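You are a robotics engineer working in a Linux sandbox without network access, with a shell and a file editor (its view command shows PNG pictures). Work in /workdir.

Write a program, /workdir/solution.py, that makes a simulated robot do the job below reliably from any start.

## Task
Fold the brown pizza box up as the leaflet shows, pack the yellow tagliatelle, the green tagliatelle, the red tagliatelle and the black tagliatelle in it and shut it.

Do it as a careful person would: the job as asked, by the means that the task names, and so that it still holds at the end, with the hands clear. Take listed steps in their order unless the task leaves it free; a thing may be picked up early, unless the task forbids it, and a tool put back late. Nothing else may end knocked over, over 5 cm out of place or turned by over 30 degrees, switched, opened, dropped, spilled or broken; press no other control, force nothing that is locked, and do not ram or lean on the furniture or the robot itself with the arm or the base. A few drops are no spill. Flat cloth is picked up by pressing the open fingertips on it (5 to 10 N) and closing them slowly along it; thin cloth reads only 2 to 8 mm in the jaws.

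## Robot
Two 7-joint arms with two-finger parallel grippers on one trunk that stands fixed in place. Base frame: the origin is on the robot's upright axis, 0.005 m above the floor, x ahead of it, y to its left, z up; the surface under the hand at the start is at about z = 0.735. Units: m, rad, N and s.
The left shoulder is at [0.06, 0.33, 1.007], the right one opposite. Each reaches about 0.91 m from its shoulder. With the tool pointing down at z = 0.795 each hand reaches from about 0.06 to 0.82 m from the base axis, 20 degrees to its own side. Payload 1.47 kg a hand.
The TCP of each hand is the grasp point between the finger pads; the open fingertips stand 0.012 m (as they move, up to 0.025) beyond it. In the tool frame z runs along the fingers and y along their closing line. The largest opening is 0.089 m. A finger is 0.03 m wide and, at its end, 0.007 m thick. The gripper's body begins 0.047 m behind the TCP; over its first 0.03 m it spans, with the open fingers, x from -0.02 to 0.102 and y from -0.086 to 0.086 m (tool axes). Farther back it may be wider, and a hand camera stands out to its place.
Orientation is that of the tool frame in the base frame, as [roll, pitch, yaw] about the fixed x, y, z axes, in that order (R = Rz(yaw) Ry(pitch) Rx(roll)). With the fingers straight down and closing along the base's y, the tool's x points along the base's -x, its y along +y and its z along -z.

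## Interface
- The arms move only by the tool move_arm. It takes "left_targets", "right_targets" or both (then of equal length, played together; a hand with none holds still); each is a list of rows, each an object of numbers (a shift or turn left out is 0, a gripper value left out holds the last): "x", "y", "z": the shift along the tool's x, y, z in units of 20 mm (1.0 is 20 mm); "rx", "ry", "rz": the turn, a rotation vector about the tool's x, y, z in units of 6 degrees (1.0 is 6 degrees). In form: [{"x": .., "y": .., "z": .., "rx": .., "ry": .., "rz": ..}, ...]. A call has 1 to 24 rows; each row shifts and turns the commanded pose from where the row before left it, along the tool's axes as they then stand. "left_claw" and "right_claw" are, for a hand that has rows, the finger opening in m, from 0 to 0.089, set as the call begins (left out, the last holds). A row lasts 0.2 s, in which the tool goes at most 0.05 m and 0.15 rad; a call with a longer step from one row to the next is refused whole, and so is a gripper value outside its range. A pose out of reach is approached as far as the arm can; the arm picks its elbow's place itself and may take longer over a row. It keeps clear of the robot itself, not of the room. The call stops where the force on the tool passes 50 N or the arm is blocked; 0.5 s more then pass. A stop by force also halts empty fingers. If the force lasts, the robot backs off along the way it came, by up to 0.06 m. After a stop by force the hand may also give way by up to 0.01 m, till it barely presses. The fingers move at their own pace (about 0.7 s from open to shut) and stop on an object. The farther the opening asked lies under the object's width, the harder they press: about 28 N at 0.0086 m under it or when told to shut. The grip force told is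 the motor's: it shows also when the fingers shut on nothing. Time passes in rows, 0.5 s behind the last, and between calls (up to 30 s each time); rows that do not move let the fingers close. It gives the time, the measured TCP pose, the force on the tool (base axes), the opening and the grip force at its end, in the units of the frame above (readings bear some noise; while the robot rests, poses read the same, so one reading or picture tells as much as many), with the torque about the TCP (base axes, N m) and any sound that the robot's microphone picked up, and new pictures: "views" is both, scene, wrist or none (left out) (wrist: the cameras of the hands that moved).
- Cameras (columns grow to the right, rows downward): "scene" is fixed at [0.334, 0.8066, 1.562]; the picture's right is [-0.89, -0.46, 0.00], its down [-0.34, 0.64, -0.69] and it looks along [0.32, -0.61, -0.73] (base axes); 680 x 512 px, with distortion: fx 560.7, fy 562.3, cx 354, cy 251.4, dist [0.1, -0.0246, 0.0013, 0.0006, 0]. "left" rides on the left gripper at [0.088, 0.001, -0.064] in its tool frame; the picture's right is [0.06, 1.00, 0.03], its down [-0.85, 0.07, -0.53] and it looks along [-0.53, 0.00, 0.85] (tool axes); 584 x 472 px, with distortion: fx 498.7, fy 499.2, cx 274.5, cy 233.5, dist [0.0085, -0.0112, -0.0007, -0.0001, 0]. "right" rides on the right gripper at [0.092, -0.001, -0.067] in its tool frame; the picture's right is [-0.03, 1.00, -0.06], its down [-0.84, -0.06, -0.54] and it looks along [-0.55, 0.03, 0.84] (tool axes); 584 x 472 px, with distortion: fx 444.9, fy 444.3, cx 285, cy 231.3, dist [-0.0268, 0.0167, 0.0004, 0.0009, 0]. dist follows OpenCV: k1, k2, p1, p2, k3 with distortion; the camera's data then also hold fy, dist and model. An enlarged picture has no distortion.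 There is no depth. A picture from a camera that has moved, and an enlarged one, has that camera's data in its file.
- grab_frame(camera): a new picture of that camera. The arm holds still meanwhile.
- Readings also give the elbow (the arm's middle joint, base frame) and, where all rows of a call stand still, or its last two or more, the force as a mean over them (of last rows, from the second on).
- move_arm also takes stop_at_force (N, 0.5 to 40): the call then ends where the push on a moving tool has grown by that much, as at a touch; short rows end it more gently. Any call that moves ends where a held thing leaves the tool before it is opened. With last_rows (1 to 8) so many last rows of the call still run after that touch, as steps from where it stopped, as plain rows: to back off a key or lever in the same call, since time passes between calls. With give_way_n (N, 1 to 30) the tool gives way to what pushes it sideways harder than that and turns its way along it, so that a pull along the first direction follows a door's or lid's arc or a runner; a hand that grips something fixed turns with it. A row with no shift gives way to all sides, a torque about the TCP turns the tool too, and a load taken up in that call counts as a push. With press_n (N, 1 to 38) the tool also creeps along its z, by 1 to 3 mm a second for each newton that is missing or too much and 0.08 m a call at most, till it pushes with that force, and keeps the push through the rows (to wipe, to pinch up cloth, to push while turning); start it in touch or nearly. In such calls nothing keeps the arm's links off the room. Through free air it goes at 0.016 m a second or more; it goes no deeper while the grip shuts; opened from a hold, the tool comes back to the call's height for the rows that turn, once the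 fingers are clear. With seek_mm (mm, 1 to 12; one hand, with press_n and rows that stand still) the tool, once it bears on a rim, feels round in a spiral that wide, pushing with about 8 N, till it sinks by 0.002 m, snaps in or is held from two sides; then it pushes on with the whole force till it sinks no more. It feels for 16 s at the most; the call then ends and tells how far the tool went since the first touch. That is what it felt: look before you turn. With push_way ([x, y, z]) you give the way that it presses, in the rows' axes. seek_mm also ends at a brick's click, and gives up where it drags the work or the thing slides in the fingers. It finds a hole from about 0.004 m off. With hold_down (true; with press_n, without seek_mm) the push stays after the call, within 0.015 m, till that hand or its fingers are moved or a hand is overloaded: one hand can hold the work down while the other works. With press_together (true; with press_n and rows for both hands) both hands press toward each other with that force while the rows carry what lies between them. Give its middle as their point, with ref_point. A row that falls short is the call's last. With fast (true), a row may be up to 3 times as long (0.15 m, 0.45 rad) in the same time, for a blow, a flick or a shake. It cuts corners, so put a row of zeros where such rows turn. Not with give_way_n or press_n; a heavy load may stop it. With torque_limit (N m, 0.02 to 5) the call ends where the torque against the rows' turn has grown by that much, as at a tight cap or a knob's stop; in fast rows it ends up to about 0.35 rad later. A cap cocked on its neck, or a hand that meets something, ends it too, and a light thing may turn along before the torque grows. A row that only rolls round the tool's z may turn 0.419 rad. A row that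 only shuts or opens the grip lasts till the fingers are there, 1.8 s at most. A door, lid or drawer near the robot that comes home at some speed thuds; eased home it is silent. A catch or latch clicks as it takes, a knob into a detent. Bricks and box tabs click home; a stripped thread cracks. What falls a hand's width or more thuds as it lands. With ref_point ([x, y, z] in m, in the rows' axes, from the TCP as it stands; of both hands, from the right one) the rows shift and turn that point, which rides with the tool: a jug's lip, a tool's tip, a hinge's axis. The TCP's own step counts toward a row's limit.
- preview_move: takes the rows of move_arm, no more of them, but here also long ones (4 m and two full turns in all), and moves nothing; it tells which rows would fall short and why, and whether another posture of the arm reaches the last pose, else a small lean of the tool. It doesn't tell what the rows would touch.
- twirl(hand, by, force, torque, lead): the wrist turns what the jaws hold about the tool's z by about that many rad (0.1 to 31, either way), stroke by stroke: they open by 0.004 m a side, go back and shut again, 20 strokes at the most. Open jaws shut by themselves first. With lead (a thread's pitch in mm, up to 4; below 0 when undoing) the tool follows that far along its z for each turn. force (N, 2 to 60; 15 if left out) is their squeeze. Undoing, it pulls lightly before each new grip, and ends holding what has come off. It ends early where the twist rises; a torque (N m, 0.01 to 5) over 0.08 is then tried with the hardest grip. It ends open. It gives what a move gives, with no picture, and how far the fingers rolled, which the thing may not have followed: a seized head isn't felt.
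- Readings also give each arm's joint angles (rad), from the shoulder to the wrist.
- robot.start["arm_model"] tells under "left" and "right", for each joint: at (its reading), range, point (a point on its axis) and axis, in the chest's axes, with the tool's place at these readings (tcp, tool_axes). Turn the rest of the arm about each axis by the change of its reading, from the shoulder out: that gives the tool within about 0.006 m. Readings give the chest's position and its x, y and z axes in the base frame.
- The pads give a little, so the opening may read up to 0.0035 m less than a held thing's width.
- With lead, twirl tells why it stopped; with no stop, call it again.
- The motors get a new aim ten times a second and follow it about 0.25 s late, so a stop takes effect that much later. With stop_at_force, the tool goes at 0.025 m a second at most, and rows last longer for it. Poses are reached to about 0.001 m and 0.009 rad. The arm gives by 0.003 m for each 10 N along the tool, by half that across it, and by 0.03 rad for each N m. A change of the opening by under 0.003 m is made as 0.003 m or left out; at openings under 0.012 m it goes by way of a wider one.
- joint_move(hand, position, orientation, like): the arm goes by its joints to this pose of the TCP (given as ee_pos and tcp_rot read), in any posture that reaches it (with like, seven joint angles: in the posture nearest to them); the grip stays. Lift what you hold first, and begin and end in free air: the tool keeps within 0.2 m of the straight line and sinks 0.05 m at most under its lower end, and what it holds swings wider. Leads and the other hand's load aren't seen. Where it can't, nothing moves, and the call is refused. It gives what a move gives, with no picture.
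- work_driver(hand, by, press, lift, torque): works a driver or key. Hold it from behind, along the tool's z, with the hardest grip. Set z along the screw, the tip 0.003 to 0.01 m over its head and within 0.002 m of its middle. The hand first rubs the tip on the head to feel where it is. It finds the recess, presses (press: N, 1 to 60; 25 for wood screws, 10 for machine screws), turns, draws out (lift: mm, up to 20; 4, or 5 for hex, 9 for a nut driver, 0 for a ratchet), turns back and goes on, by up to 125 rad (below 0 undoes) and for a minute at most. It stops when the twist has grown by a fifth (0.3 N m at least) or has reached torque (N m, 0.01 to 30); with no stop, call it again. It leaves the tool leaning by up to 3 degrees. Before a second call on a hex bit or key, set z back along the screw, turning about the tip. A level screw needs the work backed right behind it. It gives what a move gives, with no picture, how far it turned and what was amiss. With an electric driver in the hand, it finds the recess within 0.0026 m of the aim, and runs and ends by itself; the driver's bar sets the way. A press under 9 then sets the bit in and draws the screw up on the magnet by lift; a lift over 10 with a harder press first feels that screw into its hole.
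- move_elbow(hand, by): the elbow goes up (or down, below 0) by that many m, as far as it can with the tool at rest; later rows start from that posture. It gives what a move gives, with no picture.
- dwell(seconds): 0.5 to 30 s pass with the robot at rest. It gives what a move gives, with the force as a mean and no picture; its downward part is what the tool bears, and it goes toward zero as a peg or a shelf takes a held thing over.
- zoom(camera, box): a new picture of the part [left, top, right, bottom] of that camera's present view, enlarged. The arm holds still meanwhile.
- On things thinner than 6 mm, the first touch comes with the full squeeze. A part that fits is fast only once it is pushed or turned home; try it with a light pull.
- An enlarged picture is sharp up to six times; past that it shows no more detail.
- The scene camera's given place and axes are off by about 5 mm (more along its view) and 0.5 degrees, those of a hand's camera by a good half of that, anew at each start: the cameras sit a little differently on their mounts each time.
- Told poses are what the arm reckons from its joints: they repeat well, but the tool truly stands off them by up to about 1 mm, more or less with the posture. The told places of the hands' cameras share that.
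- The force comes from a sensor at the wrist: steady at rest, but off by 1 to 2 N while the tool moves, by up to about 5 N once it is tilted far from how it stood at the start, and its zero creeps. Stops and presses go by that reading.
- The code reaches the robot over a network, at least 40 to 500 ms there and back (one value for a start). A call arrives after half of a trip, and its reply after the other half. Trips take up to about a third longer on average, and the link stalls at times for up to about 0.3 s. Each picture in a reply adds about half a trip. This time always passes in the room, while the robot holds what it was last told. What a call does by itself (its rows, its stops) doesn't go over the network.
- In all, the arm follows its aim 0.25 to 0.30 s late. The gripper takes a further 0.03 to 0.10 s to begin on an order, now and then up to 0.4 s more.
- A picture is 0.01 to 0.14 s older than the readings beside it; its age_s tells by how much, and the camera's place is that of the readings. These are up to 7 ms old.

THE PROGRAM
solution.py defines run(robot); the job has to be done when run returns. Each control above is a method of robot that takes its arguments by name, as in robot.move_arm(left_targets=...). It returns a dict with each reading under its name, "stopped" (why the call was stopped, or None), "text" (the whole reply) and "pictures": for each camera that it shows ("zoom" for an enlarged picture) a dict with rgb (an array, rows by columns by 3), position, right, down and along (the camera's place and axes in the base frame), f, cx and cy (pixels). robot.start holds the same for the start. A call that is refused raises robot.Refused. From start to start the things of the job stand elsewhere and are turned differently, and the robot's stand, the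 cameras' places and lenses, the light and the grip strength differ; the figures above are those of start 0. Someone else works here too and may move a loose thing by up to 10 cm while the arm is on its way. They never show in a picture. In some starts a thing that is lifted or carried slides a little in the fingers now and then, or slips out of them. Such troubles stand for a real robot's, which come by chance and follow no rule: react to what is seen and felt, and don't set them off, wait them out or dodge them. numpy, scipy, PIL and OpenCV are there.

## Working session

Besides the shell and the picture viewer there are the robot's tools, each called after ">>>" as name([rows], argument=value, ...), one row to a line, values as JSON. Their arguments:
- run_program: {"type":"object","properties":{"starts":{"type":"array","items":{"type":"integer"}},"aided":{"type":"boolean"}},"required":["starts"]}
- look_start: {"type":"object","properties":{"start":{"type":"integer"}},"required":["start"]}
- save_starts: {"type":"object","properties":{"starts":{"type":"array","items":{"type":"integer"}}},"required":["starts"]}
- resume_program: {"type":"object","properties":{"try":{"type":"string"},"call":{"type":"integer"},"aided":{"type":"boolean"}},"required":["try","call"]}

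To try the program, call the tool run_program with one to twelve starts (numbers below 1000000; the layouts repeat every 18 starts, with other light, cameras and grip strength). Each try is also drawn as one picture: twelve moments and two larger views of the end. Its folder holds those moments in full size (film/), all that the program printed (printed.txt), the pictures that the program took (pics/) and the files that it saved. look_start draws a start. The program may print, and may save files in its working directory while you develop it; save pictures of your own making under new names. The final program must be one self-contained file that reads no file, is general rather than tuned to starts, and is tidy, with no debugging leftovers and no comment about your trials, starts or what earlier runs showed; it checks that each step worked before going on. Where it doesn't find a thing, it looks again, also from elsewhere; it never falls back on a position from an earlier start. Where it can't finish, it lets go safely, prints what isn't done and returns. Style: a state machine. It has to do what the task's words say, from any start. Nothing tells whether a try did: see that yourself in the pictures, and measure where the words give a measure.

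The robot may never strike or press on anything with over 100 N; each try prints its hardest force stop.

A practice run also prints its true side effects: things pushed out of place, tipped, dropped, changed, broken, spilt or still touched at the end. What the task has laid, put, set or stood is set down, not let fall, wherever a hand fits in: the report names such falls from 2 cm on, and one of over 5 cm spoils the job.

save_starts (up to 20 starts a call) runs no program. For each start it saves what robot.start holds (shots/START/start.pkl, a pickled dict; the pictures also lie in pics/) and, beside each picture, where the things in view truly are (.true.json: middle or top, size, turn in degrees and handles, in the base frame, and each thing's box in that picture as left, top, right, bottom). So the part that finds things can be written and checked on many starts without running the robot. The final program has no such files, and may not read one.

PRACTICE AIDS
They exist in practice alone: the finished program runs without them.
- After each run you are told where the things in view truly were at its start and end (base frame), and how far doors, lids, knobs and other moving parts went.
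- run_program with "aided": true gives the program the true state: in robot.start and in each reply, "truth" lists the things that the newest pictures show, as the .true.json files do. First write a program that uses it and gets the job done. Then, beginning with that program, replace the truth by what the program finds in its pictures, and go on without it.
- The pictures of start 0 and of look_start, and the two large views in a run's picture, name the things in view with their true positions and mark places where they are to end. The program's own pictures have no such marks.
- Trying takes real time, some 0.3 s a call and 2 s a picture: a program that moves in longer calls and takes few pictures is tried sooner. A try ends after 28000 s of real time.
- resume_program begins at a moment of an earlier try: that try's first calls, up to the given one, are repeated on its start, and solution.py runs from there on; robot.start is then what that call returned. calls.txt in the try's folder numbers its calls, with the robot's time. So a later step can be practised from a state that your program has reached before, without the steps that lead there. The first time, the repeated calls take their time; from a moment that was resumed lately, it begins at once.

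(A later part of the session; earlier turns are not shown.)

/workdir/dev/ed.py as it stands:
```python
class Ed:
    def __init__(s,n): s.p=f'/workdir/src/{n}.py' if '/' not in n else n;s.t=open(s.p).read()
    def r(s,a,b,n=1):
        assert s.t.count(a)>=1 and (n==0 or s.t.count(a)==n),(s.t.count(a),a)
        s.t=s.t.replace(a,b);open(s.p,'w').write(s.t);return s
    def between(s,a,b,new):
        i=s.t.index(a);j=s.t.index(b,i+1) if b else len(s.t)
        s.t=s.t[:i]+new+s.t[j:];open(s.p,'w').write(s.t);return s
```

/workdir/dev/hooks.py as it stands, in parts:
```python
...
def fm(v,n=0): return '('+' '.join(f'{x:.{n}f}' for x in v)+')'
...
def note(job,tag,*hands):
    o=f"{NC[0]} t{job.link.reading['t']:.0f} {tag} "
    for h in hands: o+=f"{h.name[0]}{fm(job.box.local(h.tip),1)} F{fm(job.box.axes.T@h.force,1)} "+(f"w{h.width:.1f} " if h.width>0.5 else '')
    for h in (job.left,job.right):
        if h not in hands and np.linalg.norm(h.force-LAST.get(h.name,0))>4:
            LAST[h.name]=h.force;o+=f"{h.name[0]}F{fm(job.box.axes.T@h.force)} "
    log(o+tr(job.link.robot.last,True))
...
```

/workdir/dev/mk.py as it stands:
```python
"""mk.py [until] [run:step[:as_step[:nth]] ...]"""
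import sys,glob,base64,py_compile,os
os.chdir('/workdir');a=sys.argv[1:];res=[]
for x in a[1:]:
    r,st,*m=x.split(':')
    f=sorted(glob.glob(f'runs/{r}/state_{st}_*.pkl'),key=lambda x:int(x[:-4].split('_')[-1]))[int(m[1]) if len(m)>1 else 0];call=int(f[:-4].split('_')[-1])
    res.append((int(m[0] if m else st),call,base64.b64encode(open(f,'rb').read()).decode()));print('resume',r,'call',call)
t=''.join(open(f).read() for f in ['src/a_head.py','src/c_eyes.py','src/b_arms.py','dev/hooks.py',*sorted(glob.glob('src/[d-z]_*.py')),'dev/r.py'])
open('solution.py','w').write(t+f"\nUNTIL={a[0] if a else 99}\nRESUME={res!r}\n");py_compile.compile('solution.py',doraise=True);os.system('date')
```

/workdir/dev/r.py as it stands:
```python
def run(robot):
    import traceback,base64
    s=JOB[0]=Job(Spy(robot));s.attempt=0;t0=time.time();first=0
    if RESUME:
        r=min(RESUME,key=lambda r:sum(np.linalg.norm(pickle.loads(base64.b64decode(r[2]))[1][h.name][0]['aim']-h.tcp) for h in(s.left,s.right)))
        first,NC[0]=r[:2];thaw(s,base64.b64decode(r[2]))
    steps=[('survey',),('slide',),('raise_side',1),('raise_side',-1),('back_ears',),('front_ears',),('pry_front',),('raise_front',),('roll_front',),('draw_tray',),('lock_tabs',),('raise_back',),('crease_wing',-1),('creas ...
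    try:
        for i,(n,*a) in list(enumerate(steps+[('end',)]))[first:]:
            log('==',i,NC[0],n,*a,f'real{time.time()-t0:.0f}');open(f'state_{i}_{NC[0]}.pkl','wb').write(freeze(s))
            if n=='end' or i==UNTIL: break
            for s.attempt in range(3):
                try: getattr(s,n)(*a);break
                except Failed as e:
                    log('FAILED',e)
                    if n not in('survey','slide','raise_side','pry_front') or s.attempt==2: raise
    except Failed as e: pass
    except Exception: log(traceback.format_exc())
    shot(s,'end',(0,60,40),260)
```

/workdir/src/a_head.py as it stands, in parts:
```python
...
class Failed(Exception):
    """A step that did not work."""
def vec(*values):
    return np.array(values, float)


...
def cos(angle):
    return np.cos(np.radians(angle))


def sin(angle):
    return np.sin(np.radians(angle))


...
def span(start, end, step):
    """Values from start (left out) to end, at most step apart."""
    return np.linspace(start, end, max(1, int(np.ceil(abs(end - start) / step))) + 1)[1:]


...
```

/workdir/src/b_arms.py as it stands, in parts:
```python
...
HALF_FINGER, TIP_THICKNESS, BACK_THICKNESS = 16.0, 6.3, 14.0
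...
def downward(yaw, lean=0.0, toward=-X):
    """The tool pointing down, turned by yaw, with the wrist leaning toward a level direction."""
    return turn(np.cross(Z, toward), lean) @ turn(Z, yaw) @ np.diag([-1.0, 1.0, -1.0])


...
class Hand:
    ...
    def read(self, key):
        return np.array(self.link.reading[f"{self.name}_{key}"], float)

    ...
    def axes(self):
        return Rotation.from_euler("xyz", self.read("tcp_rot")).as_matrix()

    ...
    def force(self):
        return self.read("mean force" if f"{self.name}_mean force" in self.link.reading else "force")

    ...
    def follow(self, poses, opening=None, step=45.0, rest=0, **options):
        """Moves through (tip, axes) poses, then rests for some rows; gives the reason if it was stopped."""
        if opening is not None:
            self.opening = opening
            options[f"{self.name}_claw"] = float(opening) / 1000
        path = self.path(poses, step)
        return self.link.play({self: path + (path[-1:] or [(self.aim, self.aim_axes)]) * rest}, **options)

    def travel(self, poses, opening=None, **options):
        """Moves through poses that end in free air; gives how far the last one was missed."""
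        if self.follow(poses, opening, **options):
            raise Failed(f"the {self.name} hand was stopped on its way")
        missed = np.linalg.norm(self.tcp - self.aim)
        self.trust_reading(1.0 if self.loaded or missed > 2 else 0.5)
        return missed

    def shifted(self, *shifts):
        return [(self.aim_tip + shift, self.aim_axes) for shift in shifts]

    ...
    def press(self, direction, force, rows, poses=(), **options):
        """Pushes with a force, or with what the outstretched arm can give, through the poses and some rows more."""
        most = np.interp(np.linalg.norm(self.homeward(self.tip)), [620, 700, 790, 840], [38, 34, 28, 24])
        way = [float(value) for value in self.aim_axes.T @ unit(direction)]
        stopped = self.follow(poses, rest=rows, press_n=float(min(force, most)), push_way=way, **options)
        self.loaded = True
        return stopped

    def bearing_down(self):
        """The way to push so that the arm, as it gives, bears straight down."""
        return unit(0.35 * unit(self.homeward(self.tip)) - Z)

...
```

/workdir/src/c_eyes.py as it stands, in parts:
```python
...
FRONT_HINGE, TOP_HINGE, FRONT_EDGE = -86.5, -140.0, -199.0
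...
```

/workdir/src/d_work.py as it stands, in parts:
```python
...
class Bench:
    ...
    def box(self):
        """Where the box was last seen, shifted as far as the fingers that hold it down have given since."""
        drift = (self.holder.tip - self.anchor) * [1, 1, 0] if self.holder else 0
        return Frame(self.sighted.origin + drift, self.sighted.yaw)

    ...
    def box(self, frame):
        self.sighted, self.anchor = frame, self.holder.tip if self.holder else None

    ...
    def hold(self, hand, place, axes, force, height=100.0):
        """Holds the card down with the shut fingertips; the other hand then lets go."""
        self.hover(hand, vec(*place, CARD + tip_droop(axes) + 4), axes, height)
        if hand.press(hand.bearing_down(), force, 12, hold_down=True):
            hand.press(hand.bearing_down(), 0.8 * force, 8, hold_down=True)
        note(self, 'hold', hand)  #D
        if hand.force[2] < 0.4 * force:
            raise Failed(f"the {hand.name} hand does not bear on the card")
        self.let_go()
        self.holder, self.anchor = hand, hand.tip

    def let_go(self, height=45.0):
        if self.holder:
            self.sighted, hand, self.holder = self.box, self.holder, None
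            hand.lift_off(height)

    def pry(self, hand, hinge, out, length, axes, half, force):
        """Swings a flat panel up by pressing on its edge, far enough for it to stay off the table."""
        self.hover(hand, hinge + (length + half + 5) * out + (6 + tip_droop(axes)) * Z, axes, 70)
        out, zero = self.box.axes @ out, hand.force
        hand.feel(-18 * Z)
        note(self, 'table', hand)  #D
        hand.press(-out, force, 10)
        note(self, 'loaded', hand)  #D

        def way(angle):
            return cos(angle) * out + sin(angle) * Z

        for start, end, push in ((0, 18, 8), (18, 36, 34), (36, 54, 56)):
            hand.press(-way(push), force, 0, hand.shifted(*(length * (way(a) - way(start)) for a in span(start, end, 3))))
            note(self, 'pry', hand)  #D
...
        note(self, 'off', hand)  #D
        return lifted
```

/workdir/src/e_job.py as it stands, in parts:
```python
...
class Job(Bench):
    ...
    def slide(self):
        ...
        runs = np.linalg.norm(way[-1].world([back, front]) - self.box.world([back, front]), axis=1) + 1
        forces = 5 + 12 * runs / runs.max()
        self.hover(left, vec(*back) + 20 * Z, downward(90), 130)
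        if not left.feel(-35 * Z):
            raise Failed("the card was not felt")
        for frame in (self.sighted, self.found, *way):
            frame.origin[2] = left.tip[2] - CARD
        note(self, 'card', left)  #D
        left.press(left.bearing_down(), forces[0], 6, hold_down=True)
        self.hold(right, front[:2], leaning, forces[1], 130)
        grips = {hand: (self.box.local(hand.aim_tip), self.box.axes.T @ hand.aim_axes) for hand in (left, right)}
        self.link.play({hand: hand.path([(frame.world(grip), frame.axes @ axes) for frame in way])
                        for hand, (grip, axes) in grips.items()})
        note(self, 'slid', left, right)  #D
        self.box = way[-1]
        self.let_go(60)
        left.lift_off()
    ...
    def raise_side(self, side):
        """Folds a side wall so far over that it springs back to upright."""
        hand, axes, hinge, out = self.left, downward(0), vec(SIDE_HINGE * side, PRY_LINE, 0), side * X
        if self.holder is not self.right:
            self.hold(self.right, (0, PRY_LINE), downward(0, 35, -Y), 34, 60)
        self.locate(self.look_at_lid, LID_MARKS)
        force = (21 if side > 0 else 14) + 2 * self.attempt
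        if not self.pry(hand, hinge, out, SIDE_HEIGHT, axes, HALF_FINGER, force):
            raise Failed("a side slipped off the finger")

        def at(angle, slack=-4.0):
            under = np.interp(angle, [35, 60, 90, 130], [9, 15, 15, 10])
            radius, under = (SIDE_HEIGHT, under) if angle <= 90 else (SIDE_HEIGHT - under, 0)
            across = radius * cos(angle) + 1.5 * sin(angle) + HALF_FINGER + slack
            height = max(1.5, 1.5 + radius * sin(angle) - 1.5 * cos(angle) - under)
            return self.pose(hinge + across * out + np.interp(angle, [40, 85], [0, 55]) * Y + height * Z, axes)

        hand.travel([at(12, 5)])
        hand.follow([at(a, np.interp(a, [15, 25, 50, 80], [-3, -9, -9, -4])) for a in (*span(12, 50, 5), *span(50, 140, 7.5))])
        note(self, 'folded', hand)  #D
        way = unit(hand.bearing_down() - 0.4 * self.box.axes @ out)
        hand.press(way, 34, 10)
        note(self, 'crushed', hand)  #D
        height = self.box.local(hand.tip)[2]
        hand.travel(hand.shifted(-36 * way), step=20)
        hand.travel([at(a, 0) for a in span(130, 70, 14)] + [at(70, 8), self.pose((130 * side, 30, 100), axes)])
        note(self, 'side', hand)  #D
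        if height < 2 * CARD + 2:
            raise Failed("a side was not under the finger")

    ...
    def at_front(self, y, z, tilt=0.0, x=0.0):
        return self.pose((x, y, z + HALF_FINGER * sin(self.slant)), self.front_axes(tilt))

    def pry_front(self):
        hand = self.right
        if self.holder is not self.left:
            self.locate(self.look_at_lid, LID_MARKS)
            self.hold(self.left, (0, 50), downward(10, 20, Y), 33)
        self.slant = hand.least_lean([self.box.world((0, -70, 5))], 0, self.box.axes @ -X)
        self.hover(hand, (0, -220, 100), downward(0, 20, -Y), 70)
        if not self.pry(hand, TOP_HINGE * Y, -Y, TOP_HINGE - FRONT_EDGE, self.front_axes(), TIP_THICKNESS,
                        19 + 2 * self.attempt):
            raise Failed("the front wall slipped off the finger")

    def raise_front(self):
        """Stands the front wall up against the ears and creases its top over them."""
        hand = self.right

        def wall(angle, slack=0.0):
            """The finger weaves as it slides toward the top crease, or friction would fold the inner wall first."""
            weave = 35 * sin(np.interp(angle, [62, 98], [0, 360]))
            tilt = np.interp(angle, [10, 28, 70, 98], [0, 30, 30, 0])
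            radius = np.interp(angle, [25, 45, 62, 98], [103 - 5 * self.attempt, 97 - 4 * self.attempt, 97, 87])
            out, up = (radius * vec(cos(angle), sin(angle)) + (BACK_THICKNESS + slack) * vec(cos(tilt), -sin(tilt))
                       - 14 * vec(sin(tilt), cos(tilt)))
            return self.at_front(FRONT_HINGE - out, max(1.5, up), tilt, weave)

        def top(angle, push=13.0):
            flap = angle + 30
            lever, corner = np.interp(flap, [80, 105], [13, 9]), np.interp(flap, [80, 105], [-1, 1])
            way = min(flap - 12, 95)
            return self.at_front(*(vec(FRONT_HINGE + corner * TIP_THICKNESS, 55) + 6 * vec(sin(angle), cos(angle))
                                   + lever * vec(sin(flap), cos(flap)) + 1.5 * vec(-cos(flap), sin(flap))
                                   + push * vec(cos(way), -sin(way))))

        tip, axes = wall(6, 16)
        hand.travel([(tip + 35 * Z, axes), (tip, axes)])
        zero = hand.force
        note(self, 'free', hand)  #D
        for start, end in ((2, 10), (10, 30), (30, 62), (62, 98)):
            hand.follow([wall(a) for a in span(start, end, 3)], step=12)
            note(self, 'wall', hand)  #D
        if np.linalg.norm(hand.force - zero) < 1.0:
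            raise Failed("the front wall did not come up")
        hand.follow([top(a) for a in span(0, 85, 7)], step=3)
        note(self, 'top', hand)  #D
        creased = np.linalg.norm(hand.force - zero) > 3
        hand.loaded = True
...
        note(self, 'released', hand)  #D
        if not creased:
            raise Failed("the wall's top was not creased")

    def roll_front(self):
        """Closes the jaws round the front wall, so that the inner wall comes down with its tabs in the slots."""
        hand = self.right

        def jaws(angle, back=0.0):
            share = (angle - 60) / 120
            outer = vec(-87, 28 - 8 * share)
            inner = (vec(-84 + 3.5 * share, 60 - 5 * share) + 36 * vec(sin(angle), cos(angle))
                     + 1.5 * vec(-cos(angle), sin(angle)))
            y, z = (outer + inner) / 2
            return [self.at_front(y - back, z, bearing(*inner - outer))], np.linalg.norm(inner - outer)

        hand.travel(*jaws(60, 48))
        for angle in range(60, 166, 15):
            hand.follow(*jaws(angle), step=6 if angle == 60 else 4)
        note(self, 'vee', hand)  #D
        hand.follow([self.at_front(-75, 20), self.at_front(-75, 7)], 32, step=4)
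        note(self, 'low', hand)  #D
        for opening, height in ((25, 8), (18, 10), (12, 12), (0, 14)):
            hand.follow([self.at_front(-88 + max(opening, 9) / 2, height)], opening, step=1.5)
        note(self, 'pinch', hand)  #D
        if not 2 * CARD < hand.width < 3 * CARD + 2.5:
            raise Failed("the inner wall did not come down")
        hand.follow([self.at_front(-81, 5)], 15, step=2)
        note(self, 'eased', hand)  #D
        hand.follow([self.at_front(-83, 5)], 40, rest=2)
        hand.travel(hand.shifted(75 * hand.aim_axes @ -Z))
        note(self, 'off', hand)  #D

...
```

View /workdir/runs/037_start7/film.png

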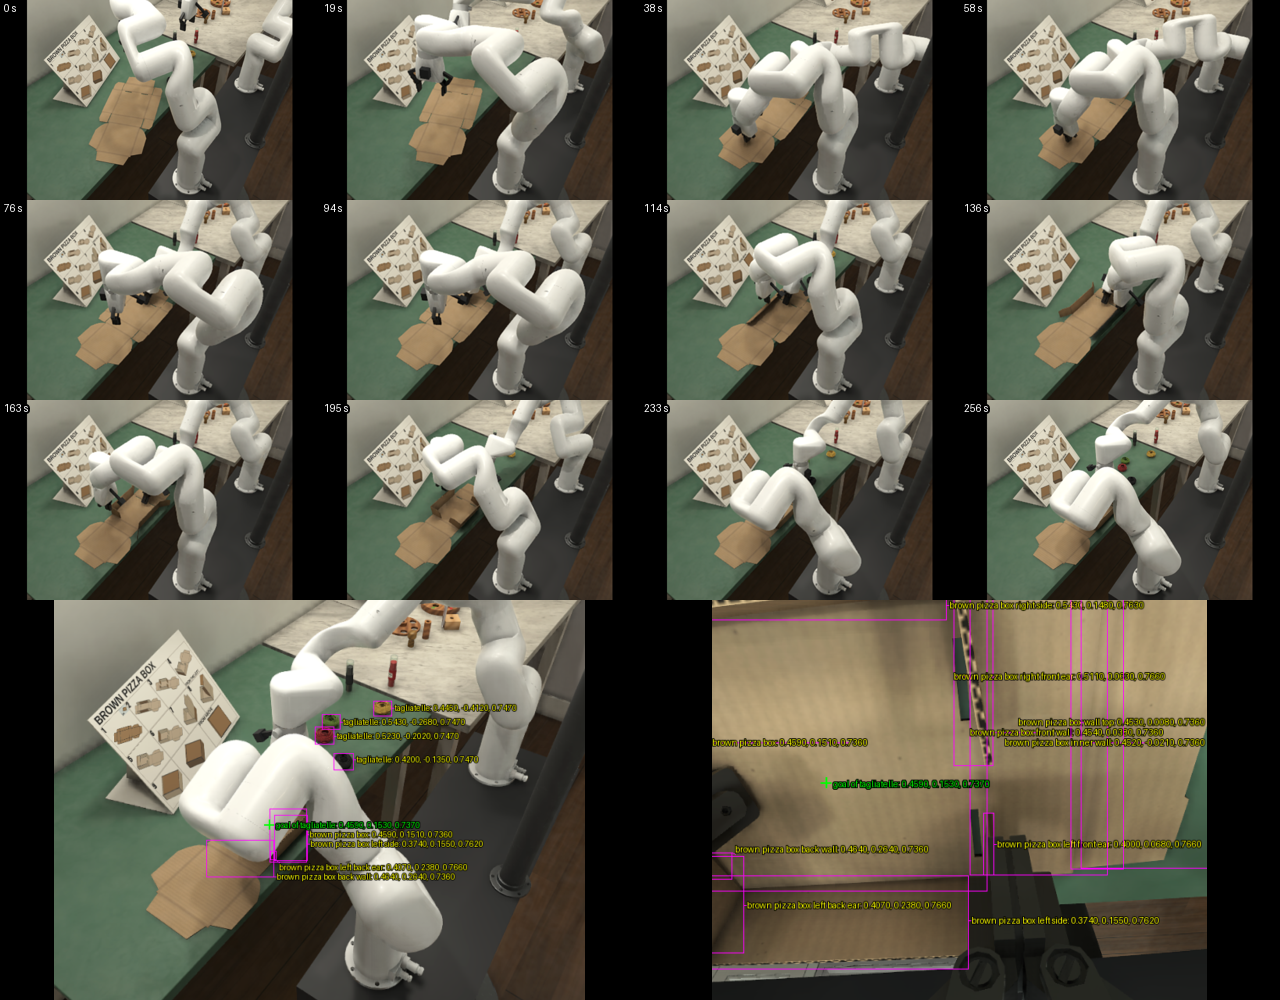

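```bash
cd /workdir; head -12 runs/037_start7/all.txt | cut -c1-150; cat runs/037_start7/printed.txt; python3 - <<'EOF'
import pickle,json,glob,numpy as np
L=pickle.load(open('tmp/layouts.pkl','rb'));print(type(L), (L[7] if not isinstance(L,dict) else L[7]))
EOF
```

```text
101 move_arm t217.4 l[8] (391 331 950) F(0.2 -0.3 0.1) w89 q(-0.3 -0.5 0.2 2.5 0.1 1.1 -2.8) rF(1.0 0.3 19.6) box(456 146 736)-2 LBe=88 LFe=85 Ls=83 R
102 grab_frame tNone box(456 146 736)-2 LBe=88 LFe=85 Ls=83 RFe=84 Rs=84 taken
103 move_arm t220.3 l[6] (458 202 768) F(0.3 -0.3 0.5) w0 q(2.2 -0.5 -2.1 2.5 -0.2 0.4 -2.8) rF(0.9 0.5 19.5) box(456 146 736)-2 LBe=88 LFe=85 Ls=83 R
104 move_arm t223.4 l[12] (458 203 761) F(-5.5 0.4 37.6) w0 q(2.2 -0.5 -2.1 2.5 -0.2 0.4 -2.8) rF(2.0 1.1 18.2) box(456 146 736)-2 LBe=88 LFe=85 Ls=83
105 move_arm t225.6 lF(-5.9 0.8 38.7) r[4] (452 -44 808) F(0.5 0.7 0.8) w0 q(-0.8 0.7 1.2 2.4 -0.2 0.2 -2.6) box(456 146 736)-2 LBe=88 LFe=85 Ls=83 RB
106 move_arm t227.1 lF(-5.3 0.5 37.6) r[4] (445 -83 857) F(0.5 0.6 0.5) w0 q(-1.0 0.4 1.5 2.4 -0.1 0.5 -2.5) box(457 146 736)-2 LBe=88 LFe=85 Ls=83 RB
107 move_arm t229.4 lF(-6.1 1.0 39.4) r[8] (445 -84 857) F(0.1 0.6 0.5) w0 q(-0.6 0.1 1.0 2.4 0.4 0.6 0.2) box(457 146 736)-3 LBe=88 LFe=85 Ls=83 RBe=
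108 move_arm t231.1 lF(-5.1 0.4 37.5) r[5] (447 -65 765) F(0.6 0.6 0.5) w0 q(-0.1 0.4 0.7 2.2 -0.5 0.6 1.0) box(457 146 736)-3 LBe=88 LFe=85 Ls=83 RBe
109 move_arm t232.8 lF(-4.8 0.5 37.4) r[9] (447 -65 758) F(0.2 0.5 0.4) w0 q(-0.1 0.5 0.6 2.2 -0.5 0.6 1.0) box(457 146 736)-3 LBe=88 LFe=85 Ls=83 RBe
110 move_arm t235.4 lF(-4.1 3.0 36.9) r[10] (449 -53 758) F(-2.1 -18.3 7.2) w0 q(-0.0 0.5 0.6 2.2 -0.5 0.6 1.0) box(458 148 736)-2 LBe=88 LFe=85 Ls=83
111 move_arm t237.0 lF(-0.2 1.2 3.8) r[6] (450 -50 764) F(0.1 0.5 0.5) w0 q(-0.0 0.5 0.6 2.2 -0.5 0.7 1.0) box(459 151 736)-2 LBe=88 LFe=85 Ls=83 RBe=
112 move_arm t238.8 lF(-0.1 0.7 3.6) r[6] (452 -12 761) F(0.5 -0.6 2.6) w0 q(0.1 0.5 0.6 2.1 -0.5 0.7 1.1) box(459 151 736)-2 LBe=88 LFe=85 Ls=83 RBe=
<class 'dict'> {'box': (array([502.        , 117.        , 734.16666667]), 21.0), 'edge': (array([332.87643141,   0.        , 734.16666667]), np.float64(-3.639371311001177)), 'nests': array([[ 543., -268.,  747.],
       [ 523., -202.,  747.],
       [ 445., -412.,  747.],
       [ 420., -135.,  747.]]), 'others': {('black salt vial', (0.587, -0.449, 0.789)): [0.024, 0.024, 0.11], ('pizza box leaflet', (0.828, 0.086, 0.867)): [0.42, 0.193, 0.265]}}
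```

```bash
cd /workdir; cat > /tmp/e.py <<'EOF'
exec(open('/workdir/dev/ed.py').read())
w=Ed('d_work')
w.r('''        if hand.press(hand.bearing_down(), force, 12, hold_down=True):
            hand.press(hand.bearing_down(), 0.8 * force, 8, hold_down=True)
''','''        if hand.press(hand.bearing_down(), force, 14):
            hand.press(hand.bearing_down(), 0.8 * force, 10)
''')
w.r('''    def let_go(''','''    def holds(self, hand):
        if self.holder and self.holder.force[2] < 9:
            self.let_go()
        return self.holder is hand

    def let_go(''')
w.r('''            hand.press(-way(push), force, 0, hand.shifted(*(length * (way(a) - way(start)) for a in span(start, end, 3))))
            note(self, 'pry', hand)  #D
        lifted = (hand.force - zero) @ way(60) > 3
        hand.travel(hand.shifted(24 * way(60), 14 * way(60) + 32 * out), step=15)
''','''            arc = hand.shifted(*(length * (way(angle) - way(start)) for angle in span(start, end, 3)))
            lifted = not hand.press(-way(push), force, 0, arc) and (hand.force - zero) @ way(end) > 4
            note(self, 'pry', hand)  #D
            if not lifted:
                break
        hand.travel(hand.shifted(24 * way(60), 14 * way(60) + 32 * out), step=15)
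''')
j=Ed('e_job')
j.r("self.holder is not self.right","not self.holds(self.right)",0).r("self.holder is not self.left","not self.holds(self.left)")
j.r("left.press(left.bearing_down(), forces[0], 6, hold_down=True)","left.press(left.bearing_down(), forces[0], 9)")
j.r("downward(10, 20, Y), 33)","downward(10, 20, Y), 32)")
Ed('/workdir/dev/hooks.py').r("F{fm(job.box.axes.T@h.force,1)} ","F{fm(job.box.axes.T@h.read('force'),1)} ")
EOF
python3 /tmp/e.py; python3 dev/mk.py 11 036_start7:6 036_start4:6
```

```text
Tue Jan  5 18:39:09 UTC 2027
resume 036_start7 call 100
resume 036_start4 call 92
```

>>> resume_program(try="036_start7", call=100, aided=true)

```text
start 7: the program ran to its end; ended at 294 s after 45 calls; force stops 0; side effects: gift box is still touched; picture: runs/038_start7/film.png
truly, at the start (base frame, m): brown pizza box middle [0.502, 0.117, 0.736], turned 21.0 degrees; tagliatelle middle [0.445, -0.412, 0.747], turned 85.0 degrees; brown pizza box inside top [0.501, 0.119, 0.737], turned 21.0 degrees; tagliatelle middle [0.543, -0.268, 0.747], turned 114.0 degrees; tagliatelle middle [0.523, -0.202, 0.747], turned -39.0 degrees; tagliatelle middle [0.42, -0.135, 0.747], turned 63.0 degrees; brown pizza box front wall middle [0.542, 0.011, 0.736], turned to -0.0 degrees (shut 90.0, open 0.0); brown pizza box wall top middle [0.553, -0.017, 0.736], turned to -0.0 degrees (shut 90.0, open 0.0); brown pizza box inner wall middle [0.563, -0.044, 0.736], turned to -0.0 degrees (shut 90.0, open 0.0); black salt vial middle [0.587, -0.449, 0.789], turned 49.0 degrees; brown pizza box right front ear middle [0.643, 0.05, 0.736], turned to -0.0 degrees (shut 90.0, open 0.0); brown pizza box left front ear middle [0.441, -0.027, 0.736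], turned to -0.0 degrees (shut 90.0, open 0.0); brown pizza box right side middle [0.603, 0.156, 0.736], turned to -0.0 degrees (shut 90.0, open 0.0); brown pizza box left side middle [0.401, 0.078, 0.736], turned to -0.0 degrees (shut 90.0, open 0.0); red salt vial middle [0.484, -0.547, 0.789], turned 156.0 degrees; pizza box leaflet middle [0.828, 0.086, 0.867], turned -74.0 degrees
truly, at the end (base frame, m): brown pizza box middle [0.481, 0.327, 0.736], turned -6.0 degrees; tagliatelle middle [0.445, -0.412, 0.747], turned 85.0 degrees; brown pizza box inside top [0.481, 0.329, 0.737], turned -6.0 degrees; tagliatelle middle [0.543, -0.268, 0.747], turned 114.0 degrees; tagliatelle middle [0.523, -0.202, 0.747], turned -39.0 degrees; tagliatelle middle [0.42, -0.135, 0.747], turned 63.0 degrees; brown pizza box left side middle [0.397, 0.336, 0.762], turned to 82.8 degrees (shut 90.0, open 0.0); brown pizza box inner wall middle [0.464, 0.156, 0.738], turned to 1.1 degrees (shut 90.0, open 0.0); brown pizza box right side middle [0.565, 0.319, 0.763], turned to 83.5 degrees (shut 90.0, open 0.0); brown pizza box left front ear middle [0.417, 0.247, 0.766], turned to 84.5 degrees (shut 90.0, open 0.0); brown pizza box left back ear middle [0.434, 0.417, 0.766], turned to 87.4 degrees (shut 90.0, open 0.0); brown pizza box right front ear middle [0.528, 0.236, 0.766], turned to 84.0 degrees (shut 90.0, open 0.0); brown pizza box wall top middle [0.467, 0.185, 0.737], turned to 1.0 degrees (shut 90.0, open 0.0); brown pizza box right back ear middle [0.545, 0.406, 0.766], turned to 87.4 degrees (shut 90.0, open 0.0); brown pizza box front wall middle [0.47, 0.215, 0.736], turned to 0.5 degrees (shut 90.0, open 0.0); brown pizza box back wall middle [0.493, 0.44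, 0.736], turned to 0.0 degrees (shut 90.0, open 0.0)
truly, parts that move: brown pizza box front wall turns from 90 (shut) to 0 (open) degrees: -0 at the start, -0 to 7 on the way, 0.5 at the end; brown pizza box wall top turns from 90 (shut) to 0 (open) degrees: -0 at the start, -0.1 to 5.1 on the way, 1 at the end; brown pizza box inner wall turns from 90 (shut) to 0 (open) degrees: -0 at the start, -0 to 4.7 on the way, 1.1 at the end; brown pizza box right front ear turns from 90 (shut) to 0 (open) degrees: -0 at the start, -0 to 84.5 on the way, 84 at the end; brown pizza box left front ear turns from 90 (shut) to 0 (open) degrees: -0 at the start, -0 to 85 on the way, 84.5 at the end; brown pizza box right side turns from 90 (shut) to 0 (open) degrees: -0 at the start, -0 to 83.8 on the way, 83.5 at the end; brown pizza box left side turns from 90 (shut) to 0 (open) degrees: -0 at the start, -0 to 83.1 on the way, 82.8 at the end; brown pizza box left back ear turns from 90 (shut) to 0 (open) degrees: 88 at the start, 87.4 to 88 on the way, 87.4 at the end
```

```bash
cd /workdir; cat runs/038_start7/log.txt
```

```text
== 6 100 pry_front real0
102 locate err(0.0 1.3)0.7 moved (0 -0) -0.1 sup35 c0.89
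104 t224 hold l(-1.5 50.2 4.3) F(-6.2 1.7 35.6) rF(2 1 18) err(-0.1 1.3)0.7 LBe=88 LFe=85 Ls=83 RBe=88 RFe=84 Rs=84 
109 t233 table r(-0.5 -210.0 -0.2) F(0.3 0.7 0.7) lF(-1 1 4) err(-0.0 1.0)-0.3 
110 t236 loaded r(-0.0 -176.0 -0.3) F(0.5 -5.4 3.3) err(1.5 27.0)-0.3 
111 t238 pry r(-0.8 -146.0 14.8) F(0.4 0.5 0.5) err(2.3 41.0)-0.3 
112 t239 off r(-1.1 -185.3 27.1) F(0.3 0.4 0.4) 
FAILED the front wall slipped off the finger
115 locate err(0.0 -0.1)0.7 moved (2 41) -1.0 sup35 c0.91
117 t248 hold l(-1.4 50.8 4.2) F(-3.5 -0.0 36.2) rF(0 0 0) 
123 t259 table r(-0.5 -210.6 -0.3) F(0.5 0.5 0.7) err(-0.8 0.1)-0.3 
124 t261 loaded r(0.5 -171.8 -0.3) F(0.7 -4.6 2.0) err(0.8 31.4)-0.3 
125 t263 pry r(0.1 -145.0 12.9) F(0.2 -4.1 0.7) err(1.7 56.3)-0.3 F=6 I=4 T=4 
126 t265 pry r(0.3 -118.0 18.0) F(0.4 -3.9 0.7) err(3.5 81.7)-0.3 F=7 
127 t266 off r(-0.9 -154.0 31.0) F(0.4 0.4 0.9) F=0 I=1 T=0 
FAILED the front wall slipped off the finger
130 locate err(58.4 28.9)16.0 moved (-62 71) -16.3 sup6 c0.28
132 locate err(-0.3 0.5)0.8 moved (3 82) -1.1 sup35 c1.00
134 t278 hold l(-0.9 49.7 4.1) F(-3.8 1.8 35.2) err(-0.3 0.5)-0.2 
140 t288 table r(-0.9 -210.5 -0.4) F(0.3 0.2 0.7) 
141 t290 loaded r(-0.2 -168.8 -0.6) F(0.2 -5.9 3.2) err(2.4 33.9)-0.2 
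142 t292 pry r(-2.3 -134.9 13.8) F(0.5 0.4 0.8) err(3.5 60.2)-1.2 
143 t294 off r(-1.3 -175.0 25.9) F(0.5 0.3 0.9) 
FAILED the front wall slipped off the finger
```

```bash
cd /workdir; cat > /tmp/e.py <<'EOF'
exec(open('/workdir/dev/ed.py').read())
w=Ed('d_work')
w.r("force, 14):","force, 12, hold_down=True):").r("0.8 * force, 10)","0.8 * force, 8, hold_down=True)")
j=Ed('e_job')
j.r("left.press(left.bearing_down(), forces[0], 9)","left.press(left.bearing_down(), forces[0], 6, hold_down=True)")
j.r("downward(10, 20, Y), 32)","downward(10, 16, Y), 28)").r("19 + 2 * self.attempt","18 + 2 * self.attempt")
EOF
python3 /tmp/e.py; python3 dev/mk.py 11 036_start7:6 036_start4:6
```

```text
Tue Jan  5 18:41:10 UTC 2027
resume 036_start7 call 100
resume 036_start4 call 92
```

>>> resume_program(try="036_start7", call=100, aided=true)

```text
start 7: the program ran to its end; ended at 282 s after 37 calls; force stops 0; side effects: gift box is still touched; gift box front is still touched; gift box roll is still touched; gift box inner is still touched; picture: runs/039_start7/film.png
truly, at the start (base frame, m): brown pizza box middle [0.502, 0.117, 0.736], turned 21.0 degrees; tagliatelle middle [0.445, -0.412, 0.747], turned 85.0 degrees; brown pizza box inside top [0.501, 0.119, 0.737], turned 21.0 degrees; tagliatelle middle [0.543, -0.268, 0.747], turned 114.0 degrees; tagliatelle middle [0.523, -0.202, 0.747], turned -39.0 degrees; tagliatelle middle [0.42, -0.135, 0.747], turned 63.0 degrees; brown pizza box front wall middle [0.542, 0.011, 0.736], turned to -0.0 degrees (shut 90.0, open 0.0); brown pizza box wall top middle [0.553, -0.017, 0.736], turned to -0.0 degrees (shut 90.0, open 0.0); brown pizza box inner wall middle [0.563, -0.044, 0.736],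 turned to -0.0 degrees (shut 90.0, open 0.0); black salt vial middle [0.587, -0.449, 0.789], turned 49.0 degrees; brown pizza box right front ear middle [0.643, 0.05, 0.736], turned to -0.0 degrees (shut 90.0, open 0.0); brown pizza box left front ear middle [0.441, -0.027, 0.736], turned to -0.0 degrees (shut 90.0, open 0.0); brown pizza box right side middle [0.603, 0.156, 0.736], turned to -0.0 degrees (shut 90.0, open 0.0); brown pizza box left side middle [0.401, 0.078, 0.736], turned to -0.0 degrees (shut 90.0, open 0.0); red salt vial middle [0.484, -0.547, 0.789], turned 156.0 degrees; pizza box leaflet middle [0.828, 0.086, 0.867], turned -74.0 degrees
truly, at the end (base frame, m): brown pizza box middle [0.459, 0.149, 0.736], turned -3.0 degrees; tagliatelle middle [0.445, -0.412, 0.747], turned 85.0 degrees; brown pizza box inside top [0.459, 0.15, 0.737], turned -3.0 degrees; tagliatelle middle [0.543, -0.268, 0.747], turned 114.0 degrees; tagliatelle middle [0.523, -0.202, 0.747], turned -39.0 degrees; tagliatelle middle [0.42, -0.135, 0.747], turned 63.0 degrees; brown pizza box front wall middle [0.454, 0.054, 0.762], turned to 72.8 degrees (shut 90.0, open 0.0); brown pizza box wall top middle [0.454, 0.046, 0.79], turned to 1.7 degrees (shut 90.0, open 0.0); brown pizza box inner wall middle [0.455, 0.07, 0.8], turned to 90.9 degrees (shut 90.0, open 0.0); brown pizza box right front ear middle [0.511, 0.061, 0.766], turned to 86.4 degrees (shut 90.0, open 0.0); brown pizza box left front ear middle [0.399, 0.067, 0.766], turned to 86.4 degrees (shut 90.0, open 0.0); brown pizza box left back ear middle [0.407, 0.236, 0.766], turned to 88.0 degrees (shut 90.0, open 0.0); brown pizza box back wall middle [0.464, 0.262, 0.736], turned to 0.0 degrees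 (shut 90.0, open 0.0); brown pizza box right back ear middle [0.519, 0.23, 0.766], turned to 88.0 degrees (shut 90.0, open 0.0); brown pizza box left side middle [0.374, 0.153, 0.762], turned to 82.7 degrees (shut 90.0, open 0.0); brown pizza box right side middle [0.544, 0.145, 0.762], turned to 82.7 degrees (shut 90.0, open 0.0)
truly, parts that move: brown pizza box front wall turns from 90 (shut) to 0 (open) degrees: -0 at the start, -0 to 76.4 on the way, 72.8 at the end; brown pizza box wall top turns from 90 (shut) to 0 (open) degrees: -0 at the start, -1.6 to 14.9 on the way, 1.7 at the end; brown pizza box inner wall turns from 90 (shut) to 0 (open) degrees: -0 at the start, -0 to 110.1 on the way, 90.9 at the end; brown pizza box right front ear turns from 90 (shut) to 0 (open) degrees: -0 at the start, -0 to 96 on the way, 86.4 at the end; brown pizza box left front ear turns from 90 (shut) to 0 (open) degrees: -0 at the start, -0 to 98.7 on the way, 86.4 at the end; brown pizza box right side turns from 90 (shut) to 0 (open) degrees: -0 at the start, -0 to 89.9 on the way, 82.7 at the end; brown pizza box left side turns from 90 (shut) to 0 (open) degrees: -0 at the start, -0 to 89.7 on the way, 82.7 at the end; brown pizza box left back ear turns from 90 (shut) to 0 (open) degrees: 88 at the start, 88 to 88 on the way, 88 at the end
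```

```bash
cd /workdir; cat runs/039_start7/log.txt
```

```text
== 6 100 pry_front real0
102 locate err(0.0 1.3)0.7 moved (0 -0) -0.1 sup35 c0.89
104 t224 hold l(-1.8 50.7 3.9) F(-3.2 2.6 29.3) rF(2 1 18) err(0.0 1.3)0.7 LBe=88 LFe=85 Ls=83 RBe=88 RFe=84 Rs=84 
109 t233 table r(-1.5 -209.5 -0.2) F(0.1 0.5 0.5) lF(-4 3 32) err(0.7 1.6)-0.3 
110 t236 loaded r(-0.6 -199.8 -0.2) F(-2.2 -17.1 7.6) err(0.1 1.3)0.7 
111 t238 pry r(-0.1 -197.1 14.8) F(-1.1 -17.9 3.3) err(-0.1 1.7)0.7 I=8 T=8 
112 t239 pry r(-0.0 -186.3 34.6) F(-1.7 -17.0 9.6) I=27 T=15 
113 t241 pry r(0.0 -165.0 49.1) F(-1.8 -7.1 11.5) I=62 T=10 
114 t243 off r(-1.3 -201.4 57.3) F(0.3 0.5 0.3) I=28 T=-0 
== 7 114 raise_front real27
115 t244 free r(-1.2 -218.3 0.6) F(0.2 0.4 0.4) 
116 t245 wall r(0.4 -202.5 3.5) F(0.4 -1.3 0.5) 
117 t247 wall r(-0.2 -179.6 31.6) F(-0.1 -1.2 0.2) F=8 I=40 T=5 
118 t250 wall r(-0.3 -137.2 66.3) F(-0.2 -2.0 0.2) F=33 I=54 T=10 
119 t255 wall r(0.2 -87.9 73.3) F(-0.8 -1.1 2.9) F=46 I=91 
120 t259 top r(0.4 -61.9 53.1) F(-4.2 -3.1 22.8) F=57 I=110 LFe=99 Ls=90 RFe=96 Rs=90 
121 t262 released r(0.1 -164.9 80.0) F(0.3 0.4 0.6) F=27 I=59 LFe=85 Ls=83 RFe=85 Rs=84 T=1 
== 8 121 roll_front real45
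130 t275 vee r(-0.3 -78.4 22.9) F(0.8 -1.0 1.5) w52.4 lF(0 6 31) err(-0.3 1.6)-0.3 F=70 I=101 RFe=86 T=7 
131 t277 low r(0.5 -73.2 15.6) F(-0.5 -2.6 9.8) w55.2 F=76 I=106 LFe=88 T=1 
135 t282 pinch r(-0.3 -83.4 12.6) F(2.0 -0.1 0.7) w48.4 F=72 I=92 LFe=86 
FAILED the inner wall did not come down
```

```bash
cd /workdir; python3 - <<'EOF'
exec(open('/workdir/dev/ed.py').read())
Ed('e_job').r("((2, 10), (10, 30), (30, 62), (62, 98))","((2, 30), (30, 45), (45, 62), *zip(range(62, 98, 4), range(66, 99, 4)))").r("end, 3)], step=12)","end, 3)], step=12, rest=3)")
Ed('/workdir/dev/hooks.py').r("F{fm(job.box.axes.T@h.read('force'),1)} ","F{fm(job.box.axes.T@(h.read('force') if h.loaded else h.force),1)} ")
EOF
python3 dev/mk.py 8 039_start7:7
```

```text
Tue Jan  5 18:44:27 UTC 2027
resume 039_start7 call 114
```

>>> resume_program(try="039_start7", call=114, aided=true)

```text
start 7: the program ran to its end; ended at 277 s after 17 calls; force stops 0; side effects: gift box is still touched; picture: runs/040_start7/film.png
truly, at the start (base frame, m): brown pizza box middle [0.502, 0.117, 0.736], turned 21.0 degrees; tagliatelle middle [0.445, -0.412, 0.747], turned 85.0 degrees; brown pizza box inside top [0.501, 0.119, 0.737], turned 21.0 degrees; tagliatelle middle [0.543, -0.268, 0.747], turned 114.0 degrees; tagliatelle middle [0.523, -0.202, 0.747], turned -39.0 degrees; tagliatelle middle [0.42, -0.135, 0.747], turned 63.0 degrees; brown pizza box front wall middle [0.542, 0.011, 0.736], turned to -0.0 degrees (shut 90.0, open 0.0); brown pizza box wall top middle [0.553, -0.017, 0.736], turned to -0.0 degrees (shut 90.0, open 0.0); brown pizza box inner wall middle [0.563, -0.044, 0.736], turned to -0.0 degrees (shut 90.0, open 0.0); black salt vial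 middle [0.587, -0.449, 0.789], turned 49.0 degrees; brown pizza box right front ear middle [0.643, 0.05, 0.736], turned to -0.0 degrees (shut 90.0, open 0.0); brown pizza box left front ear middle [0.441, -0.027, 0.736], turned to -0.0 degrees (shut 90.0, open 0.0); brown pizza box right side middle [0.603, 0.156, 0.736], turned to -0.0 degrees (shut 90.0, open 0.0); brown pizza box left side middle [0.401, 0.078, 0.736], turned to -0.0 degrees (shut 90.0, open 0.0); red salt vial middle [0.484, -0.547, 0.789], turned 156.0 degrees; pizza box leaflet middle [0.828, 0.086, 0.867], turned -74.0 degrees
truly, at the end (base frame, m): brown pizza box middle [0.459, 0.147, 0.736], turned -3.0 degrees; tagliatelle middle [0.445, -0.412, 0.747], turned 85.0 degrees; tagliatelle middle [0.543, -0.268, 0.747], turned 114.0 degrees; tagliatelle middle [0.523, -0.202, 0.747], turned -39.0 degrees; tagliatelle middle [0.42, -0.135, 0.747], turned 63.0 degrees; brown pizza box inner wall middle [0.453, 0.013, 0.796], turned to 58.9 degrees (shut 90.0, open 0.0); brown pizza box left back ear middle [0.407, 0.234, 0.766], turned to 88.0 degrees (shut 90.0, open 0.0); brown pizza box back wall middle [0.464, 0.26, 0.736], turned to 0.0 degrees (shut 90.0, open 0.0); brown pizza box wall top middle [0.453, 0.014, 0.768], turned to 1.5 degrees (shut 90.0, open 0.0); brown pizza box left side middle [0.374, 0.151, 0.762], turned to 83.1 degrees (shut 90.0, open 0.0); brown pizza box right side middle [0.543, 0.143, 0.763], turned to 83.8 degrees (shut 90.0, open 0.0); brown pizza box front wall middle [0.454, 0.039, 0.751], turned to 34.3 degrees (shut 90.0, open 0.0); brown pizza box left front ear middle [0.399, 0.064, 0.766], turned to 85.1 degrees (shut 90.0, open 0.0); brown pizza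 box right front ear middle [0.51, 0.059, 0.765], turned to 84.6 degrees (shut 90.0, open 0.0); brown pizza box lid middle [0.468, 0.368, 0.736], turned to -0.0 degrees (shut 90.0, open 0.0); brown pizza box left lid wing middle [0.371, 0.376, 0.736], turned to 0.0 degrees (shut 90.0, open 0.0)
truly, parts that move: brown pizza box front wall turns from 90 (shut) to 0 (open) degrees: -0 at the start, -0 to 68.5 on the way, 34.3 at the end; brown pizza box wall top turns from 90 (shut) to 0 (open) degrees: -0 at the start, -0.4 to 14.9 on the way, 1.5 at the end; brown pizza box inner wall turns from 90 (shut) to 0 (open) degrees: -0 at the start, -0 to 109.5 on the way, 58.9 at the end; brown pizza box right front ear turns from 90 (shut) to 0 (open) degrees: -0 at the start, -0 to 93.1 on the way, 84.6 at the end; brown pizza box left front ear turns from 90 (shut) to 0 (open) degrees: -0 at the start, -0 to 95.9 on the way, 85.1 at the end; brown pizza box right side turns from 90 (shut) to 0 (open) degrees: -0 at the start, -0 to 90.4 on the way, 83.8 at the end; brown pizza box left side turns from 90 (shut) to 0 (open) degrees: -0 at the start, -0 to 90.8 on the way, 83.1 at the end; brown pizza box left back ear turns from 90 (shut) to 0 (open) degrees: 88 at the start, 88 to 88 on the way, 88 at the end
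```

```bash
cd /workdir; cat runs/040_start7/log.txt; head -3 runs/039_start7/calls.txt; tail -2 runs/039_start7/calls.txt
```

```text
== 7 114 raise_front real0
115 t245 free r(0.1 -217.4 2.5) F(0.3 0.3 0.5) lF(-3 6 32) err(0.4 1.3)0.7 I=28 LBe=88 LFe=85 Ls=83 RBe=88 RFe=84 Rs=84 
116 t249 wall r(0.0 -179.9 30.6) F(0.4 -0.9 0.2) F=8 I=40 T=5 
117 t251 wall r(-0.4 -160.6 47.9) F(0.6 -2.5 0.3) F=15 I=52 T=10 
118 t254 wall r(-0.6 -137.7 65.4) F(-0.0 -2.1 0.8) F=32 I=54 
119 t256 wall r(20.9 -130.3 67.7) F(-1.2 -2.7 2.2) F=34 I=59 T=11 
120 t257 wall r(32.6 -124.1 69.4) F(-1.7 -3.1 2.6) F=38 I=61 
121 t259 wall r(32.2 -119.2 72.1) F(2.4 -2.8 2.3) F=42 
122 t260 wall r(13.6 -114.5 73.8) F(2.5 -2.4 2.8) F=45 
123 t262 wall r(-10.3 -108.5 74.4) F(2.4 -2.4 3.0) F=48 I=66 
124 t264 wall r(-28.8 -103.4 74.5) F(2.6 -2.1 3.2) F=51 I=70 
125 t266 wall r(-32.9 -98.3 74.2) F(2.4 -2.2 3.8) F=53 I=74 
126 t268 wall r(-24.6 -92.5 73.5) F(-1.6 -1.7 3.5) F=54 I=79 
127 t269 wall r(-1.2 -88.2 72.2) F(-1.4 -1.3 3.2) F=51 I=88 T=10 
128 t274 top r(0.5 -63.0 52.3) F(-3.8 -3.8 22.9) err(0.7 1.2)-0.3 F=68 I=110 LFe=96 Ls=91 RFe=93 Rs=90 
129 t276 released r(-1.0 -166.0 78.0) F(0.3 0.4 0.7) F=34 I=59 LFe=85 Ls=83 RFe=85 Rs=84 T=2 
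== 8 129 roll_front real47
1 2.0 s move_arm
2 2.2 s grab_frame
3 4.1 s move_arm
136 282.0 s grab_frame
137 282.2 s zoom
```

```bash
cd /workdir; cat > /tmp/e.py <<'EOF'
exec(open('/workdir/dev/ed.py').read())
w=Ed('d_work')
w.r("axes, half, force):","axes, half, force, angle):")
w.r("for start, end, push in ((0, 18, 8), (18, 36, 34), (36, 54, 56)):","for start, end, push in angle / 3 * vec((0, 1, 0.45), (1, 2, 1.9), (2, 3, 3)):")
w.r("(way(angle) - way(start)) for angle in span","(way(a) - way(start)) for a in span").r("        def way(angle):\n            return cos(angle) * out + sin(angle) * Z","        def way(a):\n            return cos(a) * out + sin(a) * Z")
w.r("way(60)","way(angle)",0).r("@ way(end) > 4","@ way(end) > 3")
j=Ed('e_job')
j.r("HALF_FINGER, force):","HALF_FINGER, force, 54):").r("18 + 2 * self.attempt):","12 + 3 * self.attempt, 45):").r("downward(10, 16, Y), 28)","downward(10, 16, Y), 27)")
j.between("    def raise_front","    def roll_front",'''    def raise_front(self):
        """Swings the front wall up by the inner wall, without sliding on it: friction would fold that one first."""
        hand = self.right

        def at(angle, slack=0.0):
            tilt = np.interp(angle, [10, 28, 62, 104], [0, 30, 30, 0])
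            radius = np.interp(angle, [2, 10, 28, 45], [110, 108, 98, 90]) - 5 * self.attempt + slack
            out, up = radius * vec(cos(angle), sin(angle)) + TIP_THICKNESS * vec(cos(tilt), -sin(tilt))
            return self.at_front(FRONT_HINGE - out, max(1.5, up - np.interp(angle, [10, 45], [15, 5])), tilt)

        tip, axes = at(2, 14)
        hand.travel([(tip + 35 * Z, axes), (tip, axes)], rest=3)
        zero = hand.force
        note(self, 'free', hand)  #D
        for start, end in ((2, 10), (10, 20), (20, 30), (30, 45), (45, 62), (62, 80), (80, 104)):
            hand.follow([at(a) for a in span(start, end, 4)], step=12, rest=3)
            note(self, 'wall', hand)  #D
        raised = np.linalg.norm(hand.force - zero) > 0.6
        hand.travel([at(a) for a in span(104, 50, 9)] + [self.at_front(-190, 60, 30)])
        note(self, 'off', hand)  #D
        if not raised:
            raise Failed("the front wall did not come up")

    def crease_top(self):
        """Stands the front wall against the ears and folds its top over them, pushing close to the crease."""
        hand = self.right

        def wall(angle):
            tilt = np.interp(angle, [50, 88], [45, 0])
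            behind = np.interp(angle, [50, 88], [9, BACK_THICKNESS + 1])
            return self.at_front(FRONT_HINGE - 46 * cos(angle) - behind * sin(angle),
                                 46 * sin(angle) - behind * cos(angle), tilt)

        def top(angle, push=11.0):
            flap = angle + 38
            lever, corner = np.interp(flap, [80, 105], [11.5, 9]), np.interp(flap, [80, 105], [-1, 1])
            way = min(flap - 15, 95)
            return self.at_front(*(vec(FRONT_HINGE + corner * TIP_THICKNESS, 55) + 6 * vec(sin(angle), cos(angle))
                                   + lever * vec(sin(flap), cos(flap)) + 1.5 * vec(-cos(flap), sin(flap))
                                   + push * vec(cos(way), -sin(way))))

        hand.travel([self.at_front(-175, 30, 45)], rest=3)
        zero = hand.force
        hand.follow([wall(a) for a in span(36, 90, 6)], step=15)
        note(self, 'upright', hand)  #D
        hand.follow([self.at_front(-100, 54), self.at_front(-94, 62), top(0, 0)], step=6)
        note(self, 'risen', hand)  #D
        for start, end in ((0, 28), (28, 56), (56, 85)):
            hand.follow([top(a) for a in span(start, end, 7)], step=3)
            note(self, 'top', hand)  #D
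        creased = np.linalg.norm(hand.force - zero) > 3
        hand.loaded = True
        hand.travel([top(50, 0), top(0, 0), self.at_front(-110, 80), self.at_front(-165, 80)], step=15)
        note(self, 'released', hand)  #D
        if not creased:
            raise Failed("the wall's top was not creased")

''')
Ed('/workdir/dev/r.py').r("('raise_front',)","('raise_front',),('crease_top',)")
EOF
python3 /tmp/e.py; python3 dev/mk.py 12 036_start7:6 036_start4:6
```

```text
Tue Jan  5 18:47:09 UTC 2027
resume 036_start7 call 100
resume 036_start4 call 92
```

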